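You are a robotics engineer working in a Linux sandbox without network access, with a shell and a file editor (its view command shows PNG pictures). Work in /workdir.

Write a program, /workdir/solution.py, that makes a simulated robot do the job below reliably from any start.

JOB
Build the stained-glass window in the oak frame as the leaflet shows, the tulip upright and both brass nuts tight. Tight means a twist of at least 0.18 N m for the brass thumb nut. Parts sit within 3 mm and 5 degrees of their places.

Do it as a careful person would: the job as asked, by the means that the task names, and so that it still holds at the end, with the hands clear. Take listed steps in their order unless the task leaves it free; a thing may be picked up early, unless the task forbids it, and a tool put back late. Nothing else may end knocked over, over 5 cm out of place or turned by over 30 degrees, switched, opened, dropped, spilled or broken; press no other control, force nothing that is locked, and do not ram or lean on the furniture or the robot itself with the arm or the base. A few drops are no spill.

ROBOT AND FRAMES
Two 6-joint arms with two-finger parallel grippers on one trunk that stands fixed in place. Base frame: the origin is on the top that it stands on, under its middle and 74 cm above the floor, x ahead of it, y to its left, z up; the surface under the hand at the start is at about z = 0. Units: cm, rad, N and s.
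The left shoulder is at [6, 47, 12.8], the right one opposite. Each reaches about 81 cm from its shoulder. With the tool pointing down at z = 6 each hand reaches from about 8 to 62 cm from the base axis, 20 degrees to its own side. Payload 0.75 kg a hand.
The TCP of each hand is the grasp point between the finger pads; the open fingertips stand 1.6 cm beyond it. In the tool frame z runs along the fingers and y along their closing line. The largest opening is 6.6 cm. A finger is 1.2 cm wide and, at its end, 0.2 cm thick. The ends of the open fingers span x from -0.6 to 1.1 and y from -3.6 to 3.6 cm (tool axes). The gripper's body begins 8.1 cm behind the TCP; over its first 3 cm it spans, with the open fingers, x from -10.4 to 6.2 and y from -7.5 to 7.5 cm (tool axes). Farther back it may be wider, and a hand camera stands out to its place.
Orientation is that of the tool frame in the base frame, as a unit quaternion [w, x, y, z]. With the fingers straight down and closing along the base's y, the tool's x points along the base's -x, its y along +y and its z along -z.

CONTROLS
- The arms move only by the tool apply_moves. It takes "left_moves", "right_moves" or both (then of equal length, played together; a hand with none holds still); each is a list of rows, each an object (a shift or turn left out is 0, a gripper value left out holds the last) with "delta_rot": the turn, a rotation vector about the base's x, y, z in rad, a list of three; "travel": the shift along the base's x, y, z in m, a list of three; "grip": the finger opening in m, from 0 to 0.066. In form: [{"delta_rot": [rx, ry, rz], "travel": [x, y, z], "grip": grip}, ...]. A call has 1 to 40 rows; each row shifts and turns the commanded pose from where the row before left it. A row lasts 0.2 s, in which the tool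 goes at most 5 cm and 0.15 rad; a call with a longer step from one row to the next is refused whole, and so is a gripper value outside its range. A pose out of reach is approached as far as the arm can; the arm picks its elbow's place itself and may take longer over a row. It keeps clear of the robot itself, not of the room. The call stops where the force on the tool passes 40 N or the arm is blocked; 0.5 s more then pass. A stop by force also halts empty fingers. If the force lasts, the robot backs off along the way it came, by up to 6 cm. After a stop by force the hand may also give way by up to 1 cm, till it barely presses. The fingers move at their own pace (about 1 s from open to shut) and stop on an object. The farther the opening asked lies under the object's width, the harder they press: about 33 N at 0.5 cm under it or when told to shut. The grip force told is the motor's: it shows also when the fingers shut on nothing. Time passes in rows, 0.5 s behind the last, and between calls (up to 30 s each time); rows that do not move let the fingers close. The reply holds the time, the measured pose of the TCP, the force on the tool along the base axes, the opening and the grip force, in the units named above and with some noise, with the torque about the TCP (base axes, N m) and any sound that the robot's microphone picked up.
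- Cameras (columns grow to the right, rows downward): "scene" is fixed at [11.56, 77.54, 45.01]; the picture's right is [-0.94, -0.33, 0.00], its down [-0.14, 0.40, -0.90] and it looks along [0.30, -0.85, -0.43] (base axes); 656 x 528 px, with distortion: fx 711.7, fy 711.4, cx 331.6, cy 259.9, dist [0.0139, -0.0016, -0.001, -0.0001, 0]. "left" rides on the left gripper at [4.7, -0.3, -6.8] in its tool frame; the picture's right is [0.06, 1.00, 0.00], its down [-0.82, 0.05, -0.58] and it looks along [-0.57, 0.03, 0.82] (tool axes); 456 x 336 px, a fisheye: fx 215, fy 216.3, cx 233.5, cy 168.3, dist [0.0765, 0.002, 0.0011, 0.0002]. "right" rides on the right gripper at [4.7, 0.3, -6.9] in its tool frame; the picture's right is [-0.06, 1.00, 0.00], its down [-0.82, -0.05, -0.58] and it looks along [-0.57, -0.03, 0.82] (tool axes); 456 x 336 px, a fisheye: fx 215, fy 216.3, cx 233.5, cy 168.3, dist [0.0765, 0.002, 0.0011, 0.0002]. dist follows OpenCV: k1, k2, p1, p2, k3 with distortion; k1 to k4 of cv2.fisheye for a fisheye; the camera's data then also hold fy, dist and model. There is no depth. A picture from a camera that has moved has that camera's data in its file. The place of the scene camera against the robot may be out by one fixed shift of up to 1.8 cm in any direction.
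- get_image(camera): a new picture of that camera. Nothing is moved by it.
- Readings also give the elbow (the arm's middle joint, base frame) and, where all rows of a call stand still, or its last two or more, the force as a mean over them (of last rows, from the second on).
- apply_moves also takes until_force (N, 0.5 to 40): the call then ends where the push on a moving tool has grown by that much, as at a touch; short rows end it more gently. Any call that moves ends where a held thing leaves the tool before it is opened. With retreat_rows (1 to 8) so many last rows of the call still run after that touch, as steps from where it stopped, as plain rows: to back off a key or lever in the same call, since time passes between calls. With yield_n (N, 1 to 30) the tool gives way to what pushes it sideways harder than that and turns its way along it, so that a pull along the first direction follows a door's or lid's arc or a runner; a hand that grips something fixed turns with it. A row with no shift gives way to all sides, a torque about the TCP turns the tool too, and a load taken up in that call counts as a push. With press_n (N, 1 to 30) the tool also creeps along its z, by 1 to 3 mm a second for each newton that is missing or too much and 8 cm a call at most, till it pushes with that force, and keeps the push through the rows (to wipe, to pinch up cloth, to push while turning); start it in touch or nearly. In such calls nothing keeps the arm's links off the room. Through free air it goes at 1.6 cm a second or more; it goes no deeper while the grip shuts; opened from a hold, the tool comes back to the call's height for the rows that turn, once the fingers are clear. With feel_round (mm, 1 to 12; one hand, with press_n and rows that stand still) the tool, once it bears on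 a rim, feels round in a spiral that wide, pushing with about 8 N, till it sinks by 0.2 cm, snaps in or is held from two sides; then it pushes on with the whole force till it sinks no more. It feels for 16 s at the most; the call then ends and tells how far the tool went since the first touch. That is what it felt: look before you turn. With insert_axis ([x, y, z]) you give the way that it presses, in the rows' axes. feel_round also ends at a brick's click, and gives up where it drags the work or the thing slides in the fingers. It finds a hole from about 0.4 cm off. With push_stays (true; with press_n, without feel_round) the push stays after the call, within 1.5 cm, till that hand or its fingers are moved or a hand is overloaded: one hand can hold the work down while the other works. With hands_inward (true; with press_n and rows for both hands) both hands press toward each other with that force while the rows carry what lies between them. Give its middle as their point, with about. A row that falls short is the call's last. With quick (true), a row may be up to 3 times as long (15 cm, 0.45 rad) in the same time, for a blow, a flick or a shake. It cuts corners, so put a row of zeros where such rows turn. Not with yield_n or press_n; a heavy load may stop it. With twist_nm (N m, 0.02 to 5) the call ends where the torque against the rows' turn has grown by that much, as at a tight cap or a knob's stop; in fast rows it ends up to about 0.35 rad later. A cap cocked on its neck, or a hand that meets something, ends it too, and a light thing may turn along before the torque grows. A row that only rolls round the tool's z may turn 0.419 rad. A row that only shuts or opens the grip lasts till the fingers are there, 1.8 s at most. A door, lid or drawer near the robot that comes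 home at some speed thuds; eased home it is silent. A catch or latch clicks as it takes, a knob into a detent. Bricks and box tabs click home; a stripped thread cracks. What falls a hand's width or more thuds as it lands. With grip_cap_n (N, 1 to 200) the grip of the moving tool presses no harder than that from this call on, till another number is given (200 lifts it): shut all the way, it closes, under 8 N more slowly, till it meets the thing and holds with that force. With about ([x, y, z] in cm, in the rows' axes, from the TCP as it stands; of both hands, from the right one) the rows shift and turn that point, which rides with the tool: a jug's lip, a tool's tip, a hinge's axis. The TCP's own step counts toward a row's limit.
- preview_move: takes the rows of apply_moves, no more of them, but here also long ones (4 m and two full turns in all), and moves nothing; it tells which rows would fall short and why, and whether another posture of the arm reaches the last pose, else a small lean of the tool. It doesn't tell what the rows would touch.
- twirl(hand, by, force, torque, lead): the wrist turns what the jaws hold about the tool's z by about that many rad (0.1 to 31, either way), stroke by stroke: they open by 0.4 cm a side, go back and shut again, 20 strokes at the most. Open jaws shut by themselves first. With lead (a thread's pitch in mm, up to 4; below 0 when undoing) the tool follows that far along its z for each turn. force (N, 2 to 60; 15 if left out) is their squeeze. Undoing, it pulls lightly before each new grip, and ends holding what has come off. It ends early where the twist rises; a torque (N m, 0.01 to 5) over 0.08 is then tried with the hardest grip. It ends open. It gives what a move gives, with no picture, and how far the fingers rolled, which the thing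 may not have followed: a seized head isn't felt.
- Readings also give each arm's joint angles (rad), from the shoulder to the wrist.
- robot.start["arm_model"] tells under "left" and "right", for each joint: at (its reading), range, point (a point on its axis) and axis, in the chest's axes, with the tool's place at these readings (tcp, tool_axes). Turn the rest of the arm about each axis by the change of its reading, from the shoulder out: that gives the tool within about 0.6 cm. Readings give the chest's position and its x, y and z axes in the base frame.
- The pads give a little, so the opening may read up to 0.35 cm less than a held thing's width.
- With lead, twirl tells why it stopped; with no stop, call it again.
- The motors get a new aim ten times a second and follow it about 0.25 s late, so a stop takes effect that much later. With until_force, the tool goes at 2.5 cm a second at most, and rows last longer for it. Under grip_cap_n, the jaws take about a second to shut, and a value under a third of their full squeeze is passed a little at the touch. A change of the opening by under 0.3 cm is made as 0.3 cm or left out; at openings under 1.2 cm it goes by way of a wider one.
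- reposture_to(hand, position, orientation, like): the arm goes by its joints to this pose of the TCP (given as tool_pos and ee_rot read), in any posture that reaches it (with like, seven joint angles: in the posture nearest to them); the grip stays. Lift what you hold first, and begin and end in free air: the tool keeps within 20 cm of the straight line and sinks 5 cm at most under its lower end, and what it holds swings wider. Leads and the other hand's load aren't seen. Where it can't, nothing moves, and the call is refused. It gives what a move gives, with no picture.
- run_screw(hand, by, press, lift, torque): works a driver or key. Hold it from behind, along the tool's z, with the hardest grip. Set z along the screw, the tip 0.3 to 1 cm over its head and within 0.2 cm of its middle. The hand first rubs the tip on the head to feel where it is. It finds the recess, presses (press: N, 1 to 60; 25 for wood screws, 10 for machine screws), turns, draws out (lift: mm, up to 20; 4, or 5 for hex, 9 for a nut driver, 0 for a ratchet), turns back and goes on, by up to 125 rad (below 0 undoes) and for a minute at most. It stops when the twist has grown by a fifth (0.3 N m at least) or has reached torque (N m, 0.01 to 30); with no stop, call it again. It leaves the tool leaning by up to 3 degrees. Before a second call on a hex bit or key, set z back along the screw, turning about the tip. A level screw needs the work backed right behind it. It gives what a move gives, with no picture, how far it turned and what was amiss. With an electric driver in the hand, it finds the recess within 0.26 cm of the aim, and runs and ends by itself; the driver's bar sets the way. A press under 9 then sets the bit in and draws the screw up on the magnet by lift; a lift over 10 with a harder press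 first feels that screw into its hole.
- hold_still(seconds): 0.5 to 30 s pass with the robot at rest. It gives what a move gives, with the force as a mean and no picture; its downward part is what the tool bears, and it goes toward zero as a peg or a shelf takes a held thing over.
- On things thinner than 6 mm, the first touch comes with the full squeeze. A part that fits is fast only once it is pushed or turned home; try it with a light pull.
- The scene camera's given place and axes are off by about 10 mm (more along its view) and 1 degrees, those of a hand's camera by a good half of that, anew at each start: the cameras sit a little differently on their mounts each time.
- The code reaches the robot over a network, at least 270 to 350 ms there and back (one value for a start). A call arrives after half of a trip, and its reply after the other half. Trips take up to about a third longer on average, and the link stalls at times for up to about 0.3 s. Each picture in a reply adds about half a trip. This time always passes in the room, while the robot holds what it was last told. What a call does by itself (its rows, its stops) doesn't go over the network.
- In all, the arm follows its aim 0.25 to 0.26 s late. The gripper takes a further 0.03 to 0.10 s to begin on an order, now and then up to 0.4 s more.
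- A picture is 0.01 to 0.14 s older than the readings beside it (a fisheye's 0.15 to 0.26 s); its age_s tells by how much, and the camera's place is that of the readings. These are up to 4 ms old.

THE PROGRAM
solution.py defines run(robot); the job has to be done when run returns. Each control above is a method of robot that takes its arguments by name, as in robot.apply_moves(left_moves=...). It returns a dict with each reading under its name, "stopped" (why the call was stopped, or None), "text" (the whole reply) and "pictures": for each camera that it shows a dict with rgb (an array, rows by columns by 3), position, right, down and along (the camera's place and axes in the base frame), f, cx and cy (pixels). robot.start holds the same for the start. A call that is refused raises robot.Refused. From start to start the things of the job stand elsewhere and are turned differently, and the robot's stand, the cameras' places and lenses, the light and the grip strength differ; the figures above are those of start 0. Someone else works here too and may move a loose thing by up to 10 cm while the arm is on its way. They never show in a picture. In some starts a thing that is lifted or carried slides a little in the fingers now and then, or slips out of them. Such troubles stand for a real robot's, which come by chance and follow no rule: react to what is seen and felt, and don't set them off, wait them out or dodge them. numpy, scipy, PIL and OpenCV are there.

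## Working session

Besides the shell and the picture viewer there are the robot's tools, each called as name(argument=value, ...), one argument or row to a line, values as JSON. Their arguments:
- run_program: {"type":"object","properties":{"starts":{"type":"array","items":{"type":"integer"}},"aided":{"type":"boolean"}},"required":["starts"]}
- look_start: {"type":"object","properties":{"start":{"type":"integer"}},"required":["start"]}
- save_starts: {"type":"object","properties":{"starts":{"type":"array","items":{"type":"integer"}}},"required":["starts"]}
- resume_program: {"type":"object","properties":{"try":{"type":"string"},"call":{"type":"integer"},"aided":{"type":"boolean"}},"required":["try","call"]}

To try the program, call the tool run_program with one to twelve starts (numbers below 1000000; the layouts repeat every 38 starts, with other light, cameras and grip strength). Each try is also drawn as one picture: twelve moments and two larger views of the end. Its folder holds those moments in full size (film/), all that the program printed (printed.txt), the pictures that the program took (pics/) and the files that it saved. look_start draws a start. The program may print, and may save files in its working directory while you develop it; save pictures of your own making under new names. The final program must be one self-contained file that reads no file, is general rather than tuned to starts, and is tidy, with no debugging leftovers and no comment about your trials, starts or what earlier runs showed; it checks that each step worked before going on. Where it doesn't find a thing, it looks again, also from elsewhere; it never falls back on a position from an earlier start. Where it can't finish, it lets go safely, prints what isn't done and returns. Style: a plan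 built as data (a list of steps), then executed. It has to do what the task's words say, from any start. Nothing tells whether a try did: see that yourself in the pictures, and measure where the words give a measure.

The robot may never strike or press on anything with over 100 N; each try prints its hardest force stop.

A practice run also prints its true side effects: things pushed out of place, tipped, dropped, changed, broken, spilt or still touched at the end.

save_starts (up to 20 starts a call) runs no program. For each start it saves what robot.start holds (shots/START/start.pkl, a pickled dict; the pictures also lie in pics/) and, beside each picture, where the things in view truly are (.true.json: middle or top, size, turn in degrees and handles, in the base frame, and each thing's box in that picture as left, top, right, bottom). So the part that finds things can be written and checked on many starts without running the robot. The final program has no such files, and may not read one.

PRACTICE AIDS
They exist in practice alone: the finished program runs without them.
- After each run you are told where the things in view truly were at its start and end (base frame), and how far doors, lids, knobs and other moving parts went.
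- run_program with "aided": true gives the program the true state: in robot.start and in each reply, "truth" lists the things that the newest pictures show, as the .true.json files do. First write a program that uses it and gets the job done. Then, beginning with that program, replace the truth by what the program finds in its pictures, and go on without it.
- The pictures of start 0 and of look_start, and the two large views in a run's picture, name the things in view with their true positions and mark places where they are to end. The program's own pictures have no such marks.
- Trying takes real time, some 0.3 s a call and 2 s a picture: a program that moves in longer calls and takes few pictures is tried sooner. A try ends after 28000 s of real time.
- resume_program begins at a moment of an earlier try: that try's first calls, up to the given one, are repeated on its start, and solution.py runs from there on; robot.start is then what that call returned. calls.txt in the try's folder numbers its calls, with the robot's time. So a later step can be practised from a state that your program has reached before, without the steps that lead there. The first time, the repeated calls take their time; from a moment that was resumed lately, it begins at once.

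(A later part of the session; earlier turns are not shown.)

run_program(
  starts=[562,564,566,567,568,546,554,536,539,559,544,553],
  aided=true,
)

```text
start 562: the program ran to its end; ended at 525 s after 180 calls; force stops 0; side effects: none; picture: runs/023_start562/film.png
truly, at the start (base frame, cm): oak frame middle [33.2, 0.6, 11.0], turned 82.0 degrees; long lead strip middle [38.5, -22.9, 10.0], turned -92.0 degrees; long lead strip middle [38.2, -28.8, 10.0], turned -92.0 degrees; short lead strip middle [51.6, -16.3, 0.6], turned -8.0 degrees; short lead strip middle [34.9, -41.5, 0.6], turned 114.0 degrees; short lead strip middle [17.5, -7.2, 0.6], turned -43.0 degrees; blue pane middle [35.0, 26.2, 4.6], turned -71.0 degrees; leaf pane middle [24.2, 31.7, 4.6], turned -71.0 degrees; blue pane middle [16.1, 29.0, 4.6], turned -71.0 degrees; amber pane middle [26.9, 23.5, 4.6], turned -71.0 degrees; tulip pane middle [18.8, 20.8, 4.6], turned -71.0 degrees; amber pane middle [32.2, 34.4, 4.6], turned -71.0 degrees; top rail middle [45.9, -32.5, 1.0], turned 109.0 degrees; brass thumb nut middle [44.6, 12.3, 1.5], turned -178.0 degrees; brass thumb nut middle [16.4, -21.7, 2.3], turned 102.0 degrees; strip board middle [28.0, -27.7, 1.9], turned -92.0 degrees
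truly, at the end (base frame, cm): oak frame middle [33.2, 0.6, 11.0], turned 82.0 degrees; long lead strip middle [38.4, -22.9, 10.0], turned -92.0 degrees; long lead strip middle [38.2, -28.8, 10.0], turned -92.0 degrees; short lead strip middle [51.6, -16.3, 0.6], turned -8.0 degrees; short lead strip middle [20.5, 7.2, 0.6], turned -108.0 degrees; short lead strip middle [17.5, -7.2, 0.6], turned -43.0 degrees; blue pane middle [35.0, 26.2, 4.6], turned -71.0 degrees; leaf pane middle [24.2, 31.7, 4.6], turned -71.0 degrees; blue pane middle [16.1, 29.0, 4.6], turned -71.0 degrees; amber pane middle [26.9, 23.5, 4.6], turned -71.0 degrees; tulip pane middle [18.8, 20.8, 4.6], turned -71.0 degrees; amber pane middle [32.2, 34.4, 4.6], turned -71.0 degrees; top rail middle [45.9, -32.5, 1.0], turned 109.0 degrees; brass thumb nut middle [15.8, 12.4, 1.5], turned 18.0 degrees; brass thumb nut middle [16.4, -21.7, 2.3], turned 102.0 degrees; burr shaft middle [41.5, 52.5, 7.5], turned -90.0 degrees
done 12 t=525 cpu=69 ['5@41:the short strip has slipped out of the finger', '5@58:the short strip has slipped out of the finger', '5@72:the fingers missed the short strip', '5@85:the fingers missed the short strip', '5@130:the fingers missed the short strip', '12@152:the brass nut has slipped out of the finger', 'ok12', 'CRASH t recent call last):\n  File "solution.py", l']

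start 564: the program ran to its end; ended at 189 s after 58 calls; force stops 0; side effects: wh ll nut1 is still touched; picture: runs/023_start564/film.png
truly, at the start (base frame, cm): oak frame middle [41.4, -12.5, 11.0], turned -179.0 degrees; long lead strip middle [38.7, -26.0, 10.0], turned -94.0 degrees; long lead strip middle [38.3, -31.8, 10.0], turned -94.0 degrees; short lead strip middle [17.4, -1.5, 0.6], turned -157.0 degrees; short lead strip middle [12.2, -17.8, 0.6], turned -31.0 degrees; short lead strip middle [10.3, -30.1, 0.6], turned 162.0 degrees; blue pane middle [32.0, 14.4, 4.6], turned -88.0 degrees; leaf pane middle [23.2, 22.6, 4.6], turned -88.0 degrees; blue pane middle [14.7, 22.3, 4.6], turned -88.0 degrees; amber pane middle [23.5, 14.0, 4.6], turned -88.0 degrees; tulip pane middle [15.0, 13.7, 4.6], turned -88.0 degrees; amber pane middle [31.7, 23.0, 4.6], turned -88.0 degrees; top rail middle [38.0, -41.7, 1.5], turned -29.0 degrees; brass thumb nut middle [2.3, -13.7, 1.5], turned -163.0 degrees; brass thumb nut middle [45.5, -28.5, 1.5], turned -85.0 degrees; pane rack middle [23.4, 18.3, 1.0], turned -88.0 degrees
truly, at the end (base frame, cm): oak frame middle [41.4, -12.5, 11.0], turned -179.0 degrees; long lead strip middle [38.7, -26.0, 10.0], turned -94.0 degrees; long lead strip middle [38.3, -31.8, 10.0], turned -94.0 degrees; short lead strip middle [17.4, -1.5, 0.6], turned -157.0 degrees; short lead strip middle [12.2, -17.8, 0.6], turned -31.0 degrees; short lead strip middle [10.3, -30.1, 0.6], turned 162.0 degrees; blue pane middle [32.0, 14.4, 4.6], turned -88.0 degrees; leaf pane middle [23.2, 22.6, 4.6], turned -88.0 degrees; blue pane middle [14.7, 22.3, 4.6], turned -88.0 degrees; amber pane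 middle [23.5, 14.0, 4.6], turned -88.0 degrees; tulip pane middle [15.0, 13.7, 4.6], turned -88.0 degrees; amber pane middle [31.7, 23.0, 4.6], turned -88.0 degrees; top rail middle [38.0, -41.7, 1.5], turned -29.0 degrees; brass thumb nut middle [2.3, -13.7, 1.5], turned -163.0 degrees; brass thumb nut middle [29.7, -42.4, 31.8], turned 117.0 degrees; burr shaft middle [36.5, 47.5, 7.5], turned -90.0 degrees
done 12 t=189 cpu=24 ['12@39:the brass nut has slipped out of the fingers', 'ok12', 'CRASH t recent call last):\n  File "solution.py", l']

start 566: the program ran to its end; ended at 187 s after 59 calls; force stops 0; side effects: wh ll nut0 is still touched; picture: runs/023_start566/film.png
truly, at the start (base frame, cm): oak frame middle [35.2, -1.6, 11.0], turned -92.0 degrees; long lead strip middle [44.5, -21.2, 10.0], turned -90.0 degrees; long lead strip middle [44.5, -27.1, 10.0], turned -90.0 degrees; short lead strip middle [53.3, -5.8, 0.6], turned -125.0 degrees; short lead strip middle [25.1, -2.8, 0.6], turned -178.0 degrees; short lead strip middle [33.6, -37.8, 0.6], turned -162.0 degrees; blue pane middle [40.3, 20.6, 4.6], turned -117.0 degrees; leaf pane middle [36.6, 32.1, 4.6], turned -117.0 degrees; blue pane middle [29.0, 35.9, 4.6], turned -117.0 degrees; amber pane middle [32.7, 24.4, 4.6], turned -117.0 degrees; tulip pane middle [25.1, 28.2, 4.6], turned -117.0 degrees; amber pane middle [44.1, 28.2, 4.6], turned -117.0 degrees; top rail middle [29.4, -28.0, 1.8], turned -174.0 degrees; brass thumb nut middle [35.0, -22.2, 2.3], turned 83.0 degrees; brass thumb nut middle [44.4, -5.3, 1.5], turned 151.0 degrees; strip board middle [34.2, -26.4, 1.9], turned -90.0 degrees
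truly, at the end (base frame, cm): oak frame middle [35.2, -1.6, 11.0], turned -92.0 degrees; long lead strip middle [44.5, -21.2, 10.0], turned -90.0 degrees; long lead strip middle [44.5, -27.1, 10.0], turned -90.0 degrees; short lead strip middle [53.3, -5.8, 0.6], turned -125.0 degrees; short lead strip middle [25.1, -2.8, 0.6], turned -178.0 degrees; short lead strip middle [33.6, -37.8, 0.6], turned -162.0 degrees; blue pane middle [40.3, 20.6, 4.6], turned -117.0 degrees; leaf pane middle [36.6, 32.1, 4.6], turned -117.0 degrees; blue pane middle [29.0, 35.9, 4.6], turned -117.0 degrees; amber pane middle [32.7, 24.4, 4.6], turned -117.0 degrees; tulip pane middle [25.1, 28.2, 4.6], turned -117.0 degrees; amber pane middle [44.1, 28.2, 4.6], turned -117.0 degrees; top rail middle [29.4, -28.0, 1.8], turned -174.0 degrees; brass thumb nut middle [29.6, -42.1, 32.1], turned 80.0 degrees; brass thumb nut middle [44.4, -5.3, 1.5], turned 151.0 degrees; burr shaft middle [41.5, 52.5, 7.5], turned -90.0 degrees
done 12 t=187 cpu=21 ['12@40:the brass nut has slipped out of the fingers', 'ok12', 'CRASH t recent call last):\n  File "solution.py", l']

start 567: the program ran to its end; ended at 373 s after 135 calls; force stops 0; side effects: wh ll rail is still touched; picture: runs/023_start567/film.png
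truly, at the start (base frame, cm): oak frame middle [31.3, -2.1, 11.0], turned 3.0 degrees; long lead strip middle [43.7, -21.8, 10.0], turned -90.0 degrees; long lead strip middle [43.7, -27.7, 10.0], turned -90.0 degrees; short lead strip middle [50.7, -22.9, 0.6], turned -177.0 degrees; short lead strip middle [17.8, -29.4, 0.6], turned -103.0 degrees; short lead strip middle [40.6, -39.9, 0.6], turned -1.0 degrees; blue pane middle [41.8, 22.9, 4.6], turned -61.0 degrees; leaf pane middle [30.2, 26.3, 4.6], turned -61.0 degrees; blue pane middle [22.7, 22.2, 4.6], turned -61.0 degrees; amber pane middle [34.3, 18.8, 4.6], turned -61.0 degrees; tulip pane middle [26.9, 14.7, 4.6], turned -61.0 degrees; amber pane middle [37.6, 30.4, 4.6], turned -61.0 degrees; top rail middle [30.3, -26.3, 1.8], turned 82.0 degrees; brass thumb nut middle [55.9, -12.5, 1.5], turned 166.0 degrees; brass thumb nut middle [48.4, -36.6, 1.5], turned -30.0 degrees; pane rack middle [32.2, 22.5, 1.0], turned -61.0 degrees
truly, at the end (base frame, cm): oak frame middle [31.3, -2.1, 11.0], turned 3.0 degrees; long lead strip middle [43.7, -21.8, 10.0], turned -90.0 degrees; long lead strip middle [43.7, -27.7, 10.0], turned -90.0 degrees; short lead strip middle [50.7, -22.9, 0.6], turned -177.0 degrees; short lead strip middle [17.8, -29.4, 0.6], turned -103.0 degrees; short lead strip middle [38.9, -39.7, 0.6], turned -5.0 degrees; blue pane middle [41.8, 22.9, 4.6], turned -61.0 degrees; leaf pane middle [30.2, 26.3, 4.6], turned -61.0 degrees; blue pane middle [22.7, 22.2, 4.6], turned -61.0 degrees; amber pane middle [34.3, 18.8, 4.6], turned -61.0 degrees; tulip pane middle [26.9, 14.7, 4.6], turned -61.0 degrees; amber pane middle [37.6, 30.4, 4.6], turned -61.0 degrees; top rail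 middle [33.1, -41.2, 33.9], turned 22.0 degrees; brass thumb nut middle [55.9, -12.5, 1.5], turned 166.0 degrees; brass thumb nut middle [25.6, -14.0, 1.5], turned 89.0 degrees; burr shaft middle [41.5, 52.5, 7.5], turned -90.0 degrees
done 11 t=372 cpu=37 ['12@41:the brass nut has slipped out of the fingers', 'ok12', '5@78:the short strip has slipped out of the finger', 'ok5', '11@116:the top rail has slipped out of the fingers', 'ok11', 'CRASH t recent call last):\n  File "solution.py", l']

start 568: the program ran to its end; ended at 388 s after 122 calls; force stops 0; side effects: none; picture: runs/023_start568/film.png
truly, at the start (base frame, cm): oak frame middle [24.0, -3.6, 11.0], turned -17.0 degrees; long lead strip middle [46.6, -27.4, 10.0], turned -85.0 degrees; long lead strip middle [47.1, -33.2, 10.0], turned -85.0 degrees; short lead strip middle [20.7, -19.8, 0.6], turned 60.0 degrees; short lead strip middle [37.4, -39.7, 1.4], turned 103.0 degrees; short lead strip middle [27.9, -37.9, 1.4], turned -104.0 degrees; blue pane middle [37.7, 13.3, 4.6], turned -108.0 degrees; leaf pane middle [32.2, 24.1, 4.6], turned -108.0 degrees; blue pane middle [24.2, 26.7, 4.6], turned -108.0 degrees; amber pane middle [29.6, 15.9, 4.6], turned -108.0 degrees; tulip pane middle [21.5, 18.5, 4.6], turned -108.0 degrees; amber pane middle [40.3, 21.5, 4.6], turned -108.0 degrees; top rail middle [53.5, -37.5, 1.5], turned -174.0 degrees; brass thumb nut middle [35.0, -49.2, 1.5], turned 17.0 degrees; brass thumb nut middle [47.0, -15.4, 1.5], turned 78.0 degrees; pane rack middle [30.9, 20.0, 1.0], turned -108.0 degrees
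truly, at the end (base frame, cm): 
done 12 t=387 cpu=46 ['5@41:the short strip has slipped out of the finger', 'ok5', '12@95:the brass nut has slipped out of the fingers', 'ok12', 'CRASH t recent call last):\n  File "solution.py", l']

start 546: the program ran to its end; ended at 556 s after 200 calls; force stops 0; side effects: none; picture: runs/023_start546/film.png
truly, at the start (base frame, cm): oak frame middle [14.5, -19.6, 11.0], turned -137.0 degrees; long lead strip middle [43.8, -41.8, 10.0], turned -90.0 degrees; long lead strip middle [43.8, -47.7, 10.0], turned -90.0 degrees; short lead strip middle [53.6, -28.8, 0.6], turned -76.0 degrees; short lead strip middle [29.9, -59.2, 0.6], turned 134.0 degrees; short lead strip middle [43.0, -56.8, 0.6], turned 167.0 degrees; blue pane middle [41.0, -0.9, 4.6], turned -109.0 degrees; leaf pane middle [35.8, 10.0, 4.6], turned -109.0 degrees; blue pane middle [27.7, 12.8, 4.6], turned -109.0 degrees; amber pane middle [33.0, 1.9, 4.6], turned -109.0 degrees; tulip pane middle [24.9, 4.6, 4.6], turned -109.0 degrees; amber pane middle [43.8, 7.3, 4.6], turned -109.0 degrees; top rail middle [49.1, -36.7, 1.0], turned -3.0 degrees; brass thumb nut middle [37.6, -21.5, 1.5], turned 65.0 degrees; brass thumb nut middle [31.6, -53.3, 2.3], turned 61.0 degrees; wooden grip middle [35.5, 47.0, 1.8], turned -90.0 degrees
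truly, at the end (base frame, cm): oak frame middle [14.5, -19.6, 11.0], turned -137.0 degrees; long lead strip middle [19.1, -23.8, 3.3], turned 51.0 degrees; long lead strip middle [43.8, -47.7, 10.0], turned -90.0 degrees; short lead strip middle [54.1, -28.7, 0.6], turned -85.0 degrees; short lead strip middle [29.9, -59.2, 0.6], turned 134.0 degrees; short lead strip middle [32.2, -24.8, 0.6], turned 157.0 degrees; blue pane middle [41.0, -0.9, 4.6], turned -109.0 degrees; leaf pane middle [35.8, 10.0, 4.6], turned -109.0 degrees; blue pane middle [27.7, 12.8, 4.6], turned -109.0 degrees; amber pane middle [33.0, 1.9, 4.6], turned -109.0 degrees; tulip pane middle [24.9, 4.6, 4.6], turned -109.0 degrees; amber pane middle [43.8, 7.3, 4.6], turned -109.0 degrees; top rail middle [44.9, -24.3, 1.0], turned -95.0 degrees; brass thumb nut middle [36.7, -15.5, 1.5], turned -55.0 degrees; brass thumb nut middle [31.6, -53.3, 2.3], turned 61.0 degrees; burr shaft middle [41.5, 32.5, 7.5], turned -90.0 degrees
done 0 t=556 cpu=65 ['12@39:the brass nut has slipped out of the fingers', 'ok12', '5@78:the short strip has slipped out of the finger', 'ok5', '11@138:the top rail is not seen where it was', '11@157:the top rail has slipped out of the fingers', 'ok11', 'CRASH ttr(B,"n0",0)}.pkl\',\'wb\'));log(\'CK\',B.robot.']

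start 554: the program ran to its end; ended at 202 s after 60 calls; force stops 0; side effects: wh ll nut0 is still touched; picture: runs/023_start554/film.png
truly, at the start (base frame, cm): oak frame middle [32.0, 1.6, 11.0], turned -173.0 degrees; long lead strip middle [48.4, -25.8, 10.0], turned -94.0 degrees; long lead strip middle [47.9, -31.7, 10.0], turned -94.0 degrees; short lead strip middle [25.4, -12.3, 0.6], turned -20.0 degrees; short lead strip middle [49.6, -16.6, 0.6], turned -171.0 degrees; short lead strip middle [16.9, -25.3, 0.6], turned 63.0 degrees; blue pane middle [39.3, 16.2, 4.6], turned -84.0 degrees; leaf pane middle [30.0, 23.8, 4.6], turned -84.0 degrees; blue pane middle [21.5, 22.9, 4.6], turned -84.0 degrees; amber pane middle [30.9, 15.2, 4.6], turned -84.0 degrees; tulip pane middle [22.5, 14.3, 4.6], turned -84.0 degrees; amber pane middle [38.4, 24.7, 4.6], turned -84.0 degrees; top rail middle [37.9, -43.8, 1.4], turned -139.0 degrees; brass thumb nut middle [54.0, -1.7, 1.5], turned -139.0 degrees; brass thumb nut middle [32.5, -12.9, 1.5], turned -56.0 degrees; pane rack middle [30.4, 19.5, 1.0], turned -84.0 degrees
truly, at the end (base frame, cm): oak frame middle [32.0, 1.6, 11.0], turned -173.0 degrees; long lead strip middle [48.4, -25.8, 10.0], turned -94.0 degrees; long lead strip middle [47.9, -31.7, 10.0], turned -94.0 degrees; short lead strip middle [25.4, -12.3, 0.6], turned -20.0 degrees; short lead strip middle [49.6, -16.6, 0.6], turned -171.0 degrees; short lead strip middle [16.9, -25.3, 0.6], turned 63.0 degrees; blue pane middle [39.3, 16.2, 4.6], turned -84.0 degrees; leaf pane middle [30.0, 23.8, 4.6], turned -84.0 degrees; blue pane middle [21.5, 22.9, 4.6], turned -84.0 degrees; amber pane middle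 [30.9, 15.2, 4.6], turned -84.0 degrees; tulip pane middle [22.5, 14.3, 4.6], turned -84.0 degrees; amber pane middle [38.4, 24.7, 4.6], turned -84.0 degrees; top rail middle [37.9, -43.8, 1.4], turned -139.0 degrees; brass thumb nut middle [29.6, -41.6, 32.7], turned -11.0 degrees; brass thumb nut middle [32.5, -12.9, 1.5], turned -56.0 degrees; burr shaft middle [41.5, 52.5, 7.5], turned -90.0 degrees
done 12 t=202 cpu=25 ['12@40:the brass nut has slipped out of the fingers', 'ok12', 'CRASH t recent call last):\n  File "solution.py", l']

start 536: the program ran to its end; ended at 433 s after 155 calls; force stops 0; side effects: none; picture: runs/023_start536/film.png
truly, at the start (base frame, cm): oak frame middle [33.2, -3.3, 11.0], turned 89.0 degrees; long lead strip middle [38.2, -28.7, 10.0], turned -93.0 degrees; long lead strip middle [37.9, -34.6, 10.0], turned -93.0 degrees; short lead strip middle [46.6, -11.1, 0.6], turned -53.0 degrees; short lead strip middle [33.7, -32.7, 1.4], turned 118.0 degrees; short lead strip middle [18.3, -23.9, 0.5], turned 178.0 degrees; blue pane middle [40.7, 19.9, 4.6], turned -81.0 degrees; leaf pane middle [30.9, 27.0, 4.6], turned -81.0 degrees; blue pane middle [22.5, 25.7, 4.6], turned -81.0 degrees; amber pane middle [32.3, 18.5, 4.6], turned -81.0 degrees; tulip pane middle [23.9, 17.2, 4.6], turned -81.0 degrees; amber pane middle [39.3, 28.4, 4.6], turned -81.0 degrees; top rail middle [24.5, -47.9, 1.4], turned 52.0 degrees; brass thumb nut middle [19.4, -15.4, 1.5], turned -87.0 degrees; brass thumb nut middle [45.7, -0.2, 1.5], turned -47.0 degrees; strip board middle [27.7, -33.4, 1.9], turned -93.0 degrees
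truly, at the end (base frame, cm): oak frame middle [33.2, -3.3, 11.0], turned 89.0 degrees; long lead strip middle [48.0, -27.8, 9.2], turned -104.0 degrees; long lead strip middle [37.9, -34.6, 10.0], turned -93.0 degrees; short lead strip middle [46.4, -19.8, 0.6], turned 172.0 degrees; short lead strip middle [33.7, -32.7, 1.4], turned 118.0 degrees; short lead strip middle [18.3, -23.9, 0.5], turned 178.0 degrees; blue pane middle [40.7, 19.9, 4.6], turned -81.0 degrees; leaf pane middle [30.9, 27.0, 4.6], turned -81.0 degrees; blue pane middle [22.5, 25.7, 4.6], turned -81.0 degrees; amber pane middle [32.3, 18.5, 4.6], turned -81.0 degrees; tulip pane middle [23.9, 17.2, 4.6], turned -81.0 degrees; amber pane middle [39.3, 28.4, 4.6], turned -81.0 degrees; top rail middle [17.3, -0.3, 1.0], turned -60.0 degrees; brass thumb nut middle [23.8, -14.1, 1.5], turned 73.0 degrees; brass thumb nut middle [45.7, -0.2, 1.5], turned -47.0 degrees; burr shaft middle [41.5, 47.5, 7.5], turned -90.0 degrees
done 0 t=432 cpu=43 ['12@40:the brass nut has slipped out of the fingers', 'ok12', '11@76:the top rail has slipped out of the fingers', 'ok11', '5@113:the short strip has slipped out of the finge', 'ok5', 'CRASH ttr(B,"n0",0)}.pkl\',\'wb\'));log(\'CK\',B.robot.']

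start 539: the program ran to its end; ended at 272 s after 96 calls; force stops 0; side effects: wh ll rail is still touched; picture: runs/023_start539/film.png
truly, at the start (base frame, cm): oak frame middle [25.8, -0.9, 11.0], turned -10.0 degrees; long lead strip middle [45.0, -22.8, 10.0], turned -89.0 degrees; long lead strip middle [45.0, -28.7, 10.0], turned -89.0 degrees; short lead strip middle [51.0, -13.6, 0.6], turned -127.0 degrees; short lead strip middle [43.6, -14.5, 0.6], turned -58.0 degrees; short lead strip middle [24.7, -12.9, 0.6], turned -88.0 degrees; blue pane middle [38.0, 20.7, 4.6], turned -97.0 degrees; leaf pane middle [30.6, 30.3, 4.6], turned -97.0 degrees; blue pane middle [22.2, 31.4, 4.6], turned -97.0 degrees; amber pane middle [29.5, 21.8, 4.6], turned -97.0 degrees; tulip pane middle [21.1, 22.8, 4.6], turned -97.0 degrees; amber pane middle [39.0, 29.3, 4.6], turned -97.0 degrees; top rail middle [41.4, -38.0, 1.5], turned 26.0 degrees; brass thumb nut middle [14.6, -14.5, 1.5], turned 16.0 degrees; brass thumb nut middle [48.5, -7.6, 1.5], turned -159.0 degrees; pane rack middle [30.1, 26.0, 1.0], turned -97.0 degrees
truly, at the end (base frame, cm): oak frame middle [25.8, -0.9, 11.0], turned -10.0 degrees; long lead strip middle [45.0, -22.8, 10.0], turned -89.0 degrees; long lead strip middle [45.0, -28.7, 10.0], turned -89.0 degrees; short lead strip middle [51.0, -13.6, 0.6], turned -127.0 degrees; short lead strip middle [43.6, -14.5, 0.6], turned -58.0 degrees; short lead strip middle [24.7, -12.9, 0.6], turned -88.0 degrees; blue pane middle [38.0, 20.7, 4.6], turned -97.0 degrees; leaf pane middle [30.6, 30.3, 4.6], turned -97.0 degrees; blue pane middle [22.2, 31.4, 4.6], turned -97.0 degrees; amber pane middle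 [29.5, 21.8, 4.6], turned -97.0 degrees; tulip pane middle [21.1, 22.8, 4.6], turned -97.0 degrees; amber pane middle [39.0, 29.3, 4.6], turned -97.0 degrees; top rail middle [30.0, -42.2, 31.6], turned 21.0 degrees; brass thumb nut middle [35.5, -12.3, 1.5], turned 43.0 degrees; brass thumb nut middle [48.5, -7.6, 1.5], turned -159.0 degrees; burr shaft middle [41.5, 52.5, 7.5], turned -90.0 degrees
done 11 t=272 cpu=31 ['12@39:the brass nut has slipped out of the fingers', 'ok12', '11@77:the top rail has slipped out of the fingers', 'ok11', 'CRASH t recent call last):\n  File "solution.py", l']

start 559: the program ran to its end; ended at 473 s after 154 calls; force stops 0; side effects: wh ll nut1 is still touched; picture: runs/023_start559/film.png
truly, at the start (base frame, cm): oak frame middle [33.9, 0.4, 11.0], turned -166.0 degrees; long lead strip middle [43.6, -20.5, 10.0], turned -87.0 degrees; long lead strip middle [43.9, -26.4, 10.0], turned -87.0 degrees; short lead strip middle [14.2, 1.9, 0.6], turned -138.0 degrees; short lead strip middle [24.7, -27.2, 1.4], turned 45.0 degrees; short lead strip middle [33.2, -13.2, 0.6], turned -151.0 degrees; blue pane middle [44.4, 17.0, 4.6], turned -102.0 degrees; leaf pane middle [37.9, 27.2, 4.6], turned -102.0 degrees; blue pane middle [29.6, 29.0, 4.6], turned -102.0 degrees; amber pane middle [36.1, 18.8, 4.6], turned -102.0 degrees; tulip pane middle [27.8, 20.6, 4.6], turned -102.0 degrees; amber pane middle [46.2, 25.4, 4.6], turned -102.0 degrees; top rail middle [43.5, -39.3, 1.0], turned -170.0 degrees; brass thumb nut middle [6.9, -13.7, 1.5], turned -43.0 degrees; brass thumb nut middle [54.0, -4.5, 1.5], turned -47.0 degrees; strip board middle [33.6, -26.3, 1.9], turned -87.0 degrees
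truly, at the end (base frame, cm): oak frame middle [33.9, 0.4, 11.0], turned -166.0 degrees; long lead strip middle [43.6, -20.5, 10.0], turned -87.0 degrees; long lead strip middle [43.9, -26.4, 10.0], turned -87.0 degrees; short lead strip middle [46.1, -8.9, 0.6], turned 134.0 degrees; short lead strip middle [24.7, -27.2, 1.4], turned 45.0 degrees; short lead strip middle [33.2, -13.2, 0.6], turned -151.0 degrees; blue pane middle [44.4, 17.0, 4.6], turned -102.0 degrees; leaf pane middle [37.9, 27.2, 4.6], turned -102.0 degrees; blue pane middle [29.6, 29.0, 4.6], turned -102.0 degrees; amber pane middle [36.1, 18.8, 4.6], turned -102.0 degrees; tulip pane middle [27.8, 20.6, 4.6], turned -102.0 degrees; amber pane middle [46.2, 25.4, 4.6], turned -102.0 degrees; top rail middle [43.5, -39.3, 1.0], turned -170.0 degrees; brass thumb nut middle [6.9, -13.7, 1.5], turned -43.0 degrees; brass thumb nut middle [31.5, -41.5, 31.5], turned -75.0 degrees; burr shaft middle [41.5, 52.5, 7.5], turned -90.0 degrees
done 12 t=473 cpu=55 ['5@41:the short strip has slipped out of the finger', '5@53:the short strip is not seen where it was', 'ok5', '12@133:the brass nut has slipped out of the finger', 'ok12', 'CRASH t recent call last):\n  File "solution.py", l']

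start 544: the program ran to its end; ended at 481 s after 184 calls; force stops 0; side effects: none; picture: runs/023_start544/film.png
truly, at the start (base frame, cm): oak frame middle [20.1, -5.1, 11.0], turned 10.0 degrees; long lead strip middle [44.9, -40.1, 10.0], turned -116.0 degrees; long lead strip middle [42.3, -45.4, 10.0], turned -116.0 degrees; short lead strip middle [13.2, -16.8, 0.6], turned 12.0 degrees; short lead strip middle [40.4, -35.4, 1.4], turned -102.0 degrees; short lead strip middle [46.3, -10.6, 0.6], turned -119.0 degrees; blue pane middle [41.4, 9.9, 4.6], turned -87.0 degrees; leaf pane middle [32.5, 18.1, 4.6], turned -87.0 degrees; blue pane middle [24.0, 17.6, 4.6], turned -87.0 degrees; amber pane middle [32.9, 9.5, 4.6], turned -87.0 degrees; tulip pane middle [24.4, 9.0, 4.6], turned -87.0 degrees; amber pane middle [41.0, 18.5, 4.6], turned -87.0 degrees; top rail middle [27.9, -52.8, 1.4], turned -168.0 degrees; brass thumb nut middle [41.9, -1.5, 1.5], turned -44.0 degrees; brass thumb nut middle [1.4, -24.3, 1.5], turned -163.0 degrees; burr shaft middle [36.5, 42.5, 7.5], turned -90.0 degrees
truly, at the end (base frame, cm): 
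done 0 t=481 cpu=50 ['5@37:the short strip has slipped out of the finger', 'ok5', '12@102:the brass nut has slipped out of the finger', 'ok12', '11@139:the top rail has slipped out of the fingers', 'ok11', 'CRASH ttr(B,"n0",0)}.pkl\',\'wb\'));log(\'CK\',B.robot.']

start 553: the program ran to its end; ended at 378 s after 121 calls; force stops 0; side effects: wh ll nut1 is still touched; picture: runs/023_start553/film.png
truly, at the start (base frame, cm): oak frame middle [19.1, -9.0, 11.0], turned 178.0 degrees; long lead strip middle [55.1, -24.3, 10.0], turned -89.0 degrees; long lead strip middle [55.2, -30.2, 10.0], turned -89.0 degrees; short lead strip middle [30.9, -25.0, 1.1], turned 51.0 degrees; short lead strip middle [15.8, 1.7, 0.6], turned 69.0 degrees; short lead strip middle [44.5, -11.7, 0.6], turned 69.0 degrees; blue pane middle [41.9, 16.1, 4.6], turned -114.0 degrees; leaf pane middle [37.6, 27.4, 4.6], turned -114.0 degrees; blue pane middle [29.8, 30.8, 4.6], turned -114.0 degrees; amber pane middle [34.1, 19.5, 4.6], turned -114.0 degrees; tulip pane middle [26.4, 23.0, 4.6], turned -114.0 degrees; amber pane middle [45.4, 23.9, 4.6], turned -114.0 degrees; top rail middle [50.1, -39.1, 1.0], turned 179.0 degrees; brass thumb nut middle [38.3, -32.0, 2.3], turned -165.0 degrees; brass thumb nut middle [36.4, -4.7, 1.5], turned 127.0 degrees; strip board middle [44.9, -29.7, 1.9], turned -89.0 degrees
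truly, at the end (base frame, cm): oak frame middle [19.1, -9.0, 11.0], turned 178.0 degrees; long lead strip middle [55.1, -24.3, 10.0], turned -89.0 degrees; long lead strip middle [55.2, -30.2, 10.0], turned -89.0 degrees; short lead strip middle [30.9, -25.0, 1.1], turned 51.0 degrees; short lead strip middle [15.8, 1.7, 0.6], turned 69.0 degrees; short lead strip middle [21.2, -37.9, 0.6], turned 85.0 degrees; blue pane middle [41.9, 16.1, 4.6], turned -114.0 degrees; leaf pane middle [37.6, 27.4, 4.6], turned -114.0 degrees; blue pane middle [29.8, 30.8, 4.6], turned -114.0 degrees; amber pane middle [34.1, 19.5, 4.6], turned -114.0 degrees; tulip pane middle [26.4, 23.0, 4.6], turned -114.0 degrees; amber pane middle [45.4, 23.9, 4.6], turned -114.0 degrees; top rail middle [50.1, -39.1, 1.0], turned 179.0 degrees; brass thumb nut middle [38.3, -32.0, 2.3], turned -165.0 degrees; brass thumb nut middle [29.9, 42.3, 31.9], turned 70.0 degrees; burr shaft middle [41.5, 47.5, 7.5], turned -90.0 degrees
done 12 t=378 cpu=36 ['5@39:the short strip has slipped out of the finger', 'ok5', '12@101:the brass nut has slipped out of the finger', 'ok12', 'CRASH t recent call last):\n  File "solution.py", l']
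```

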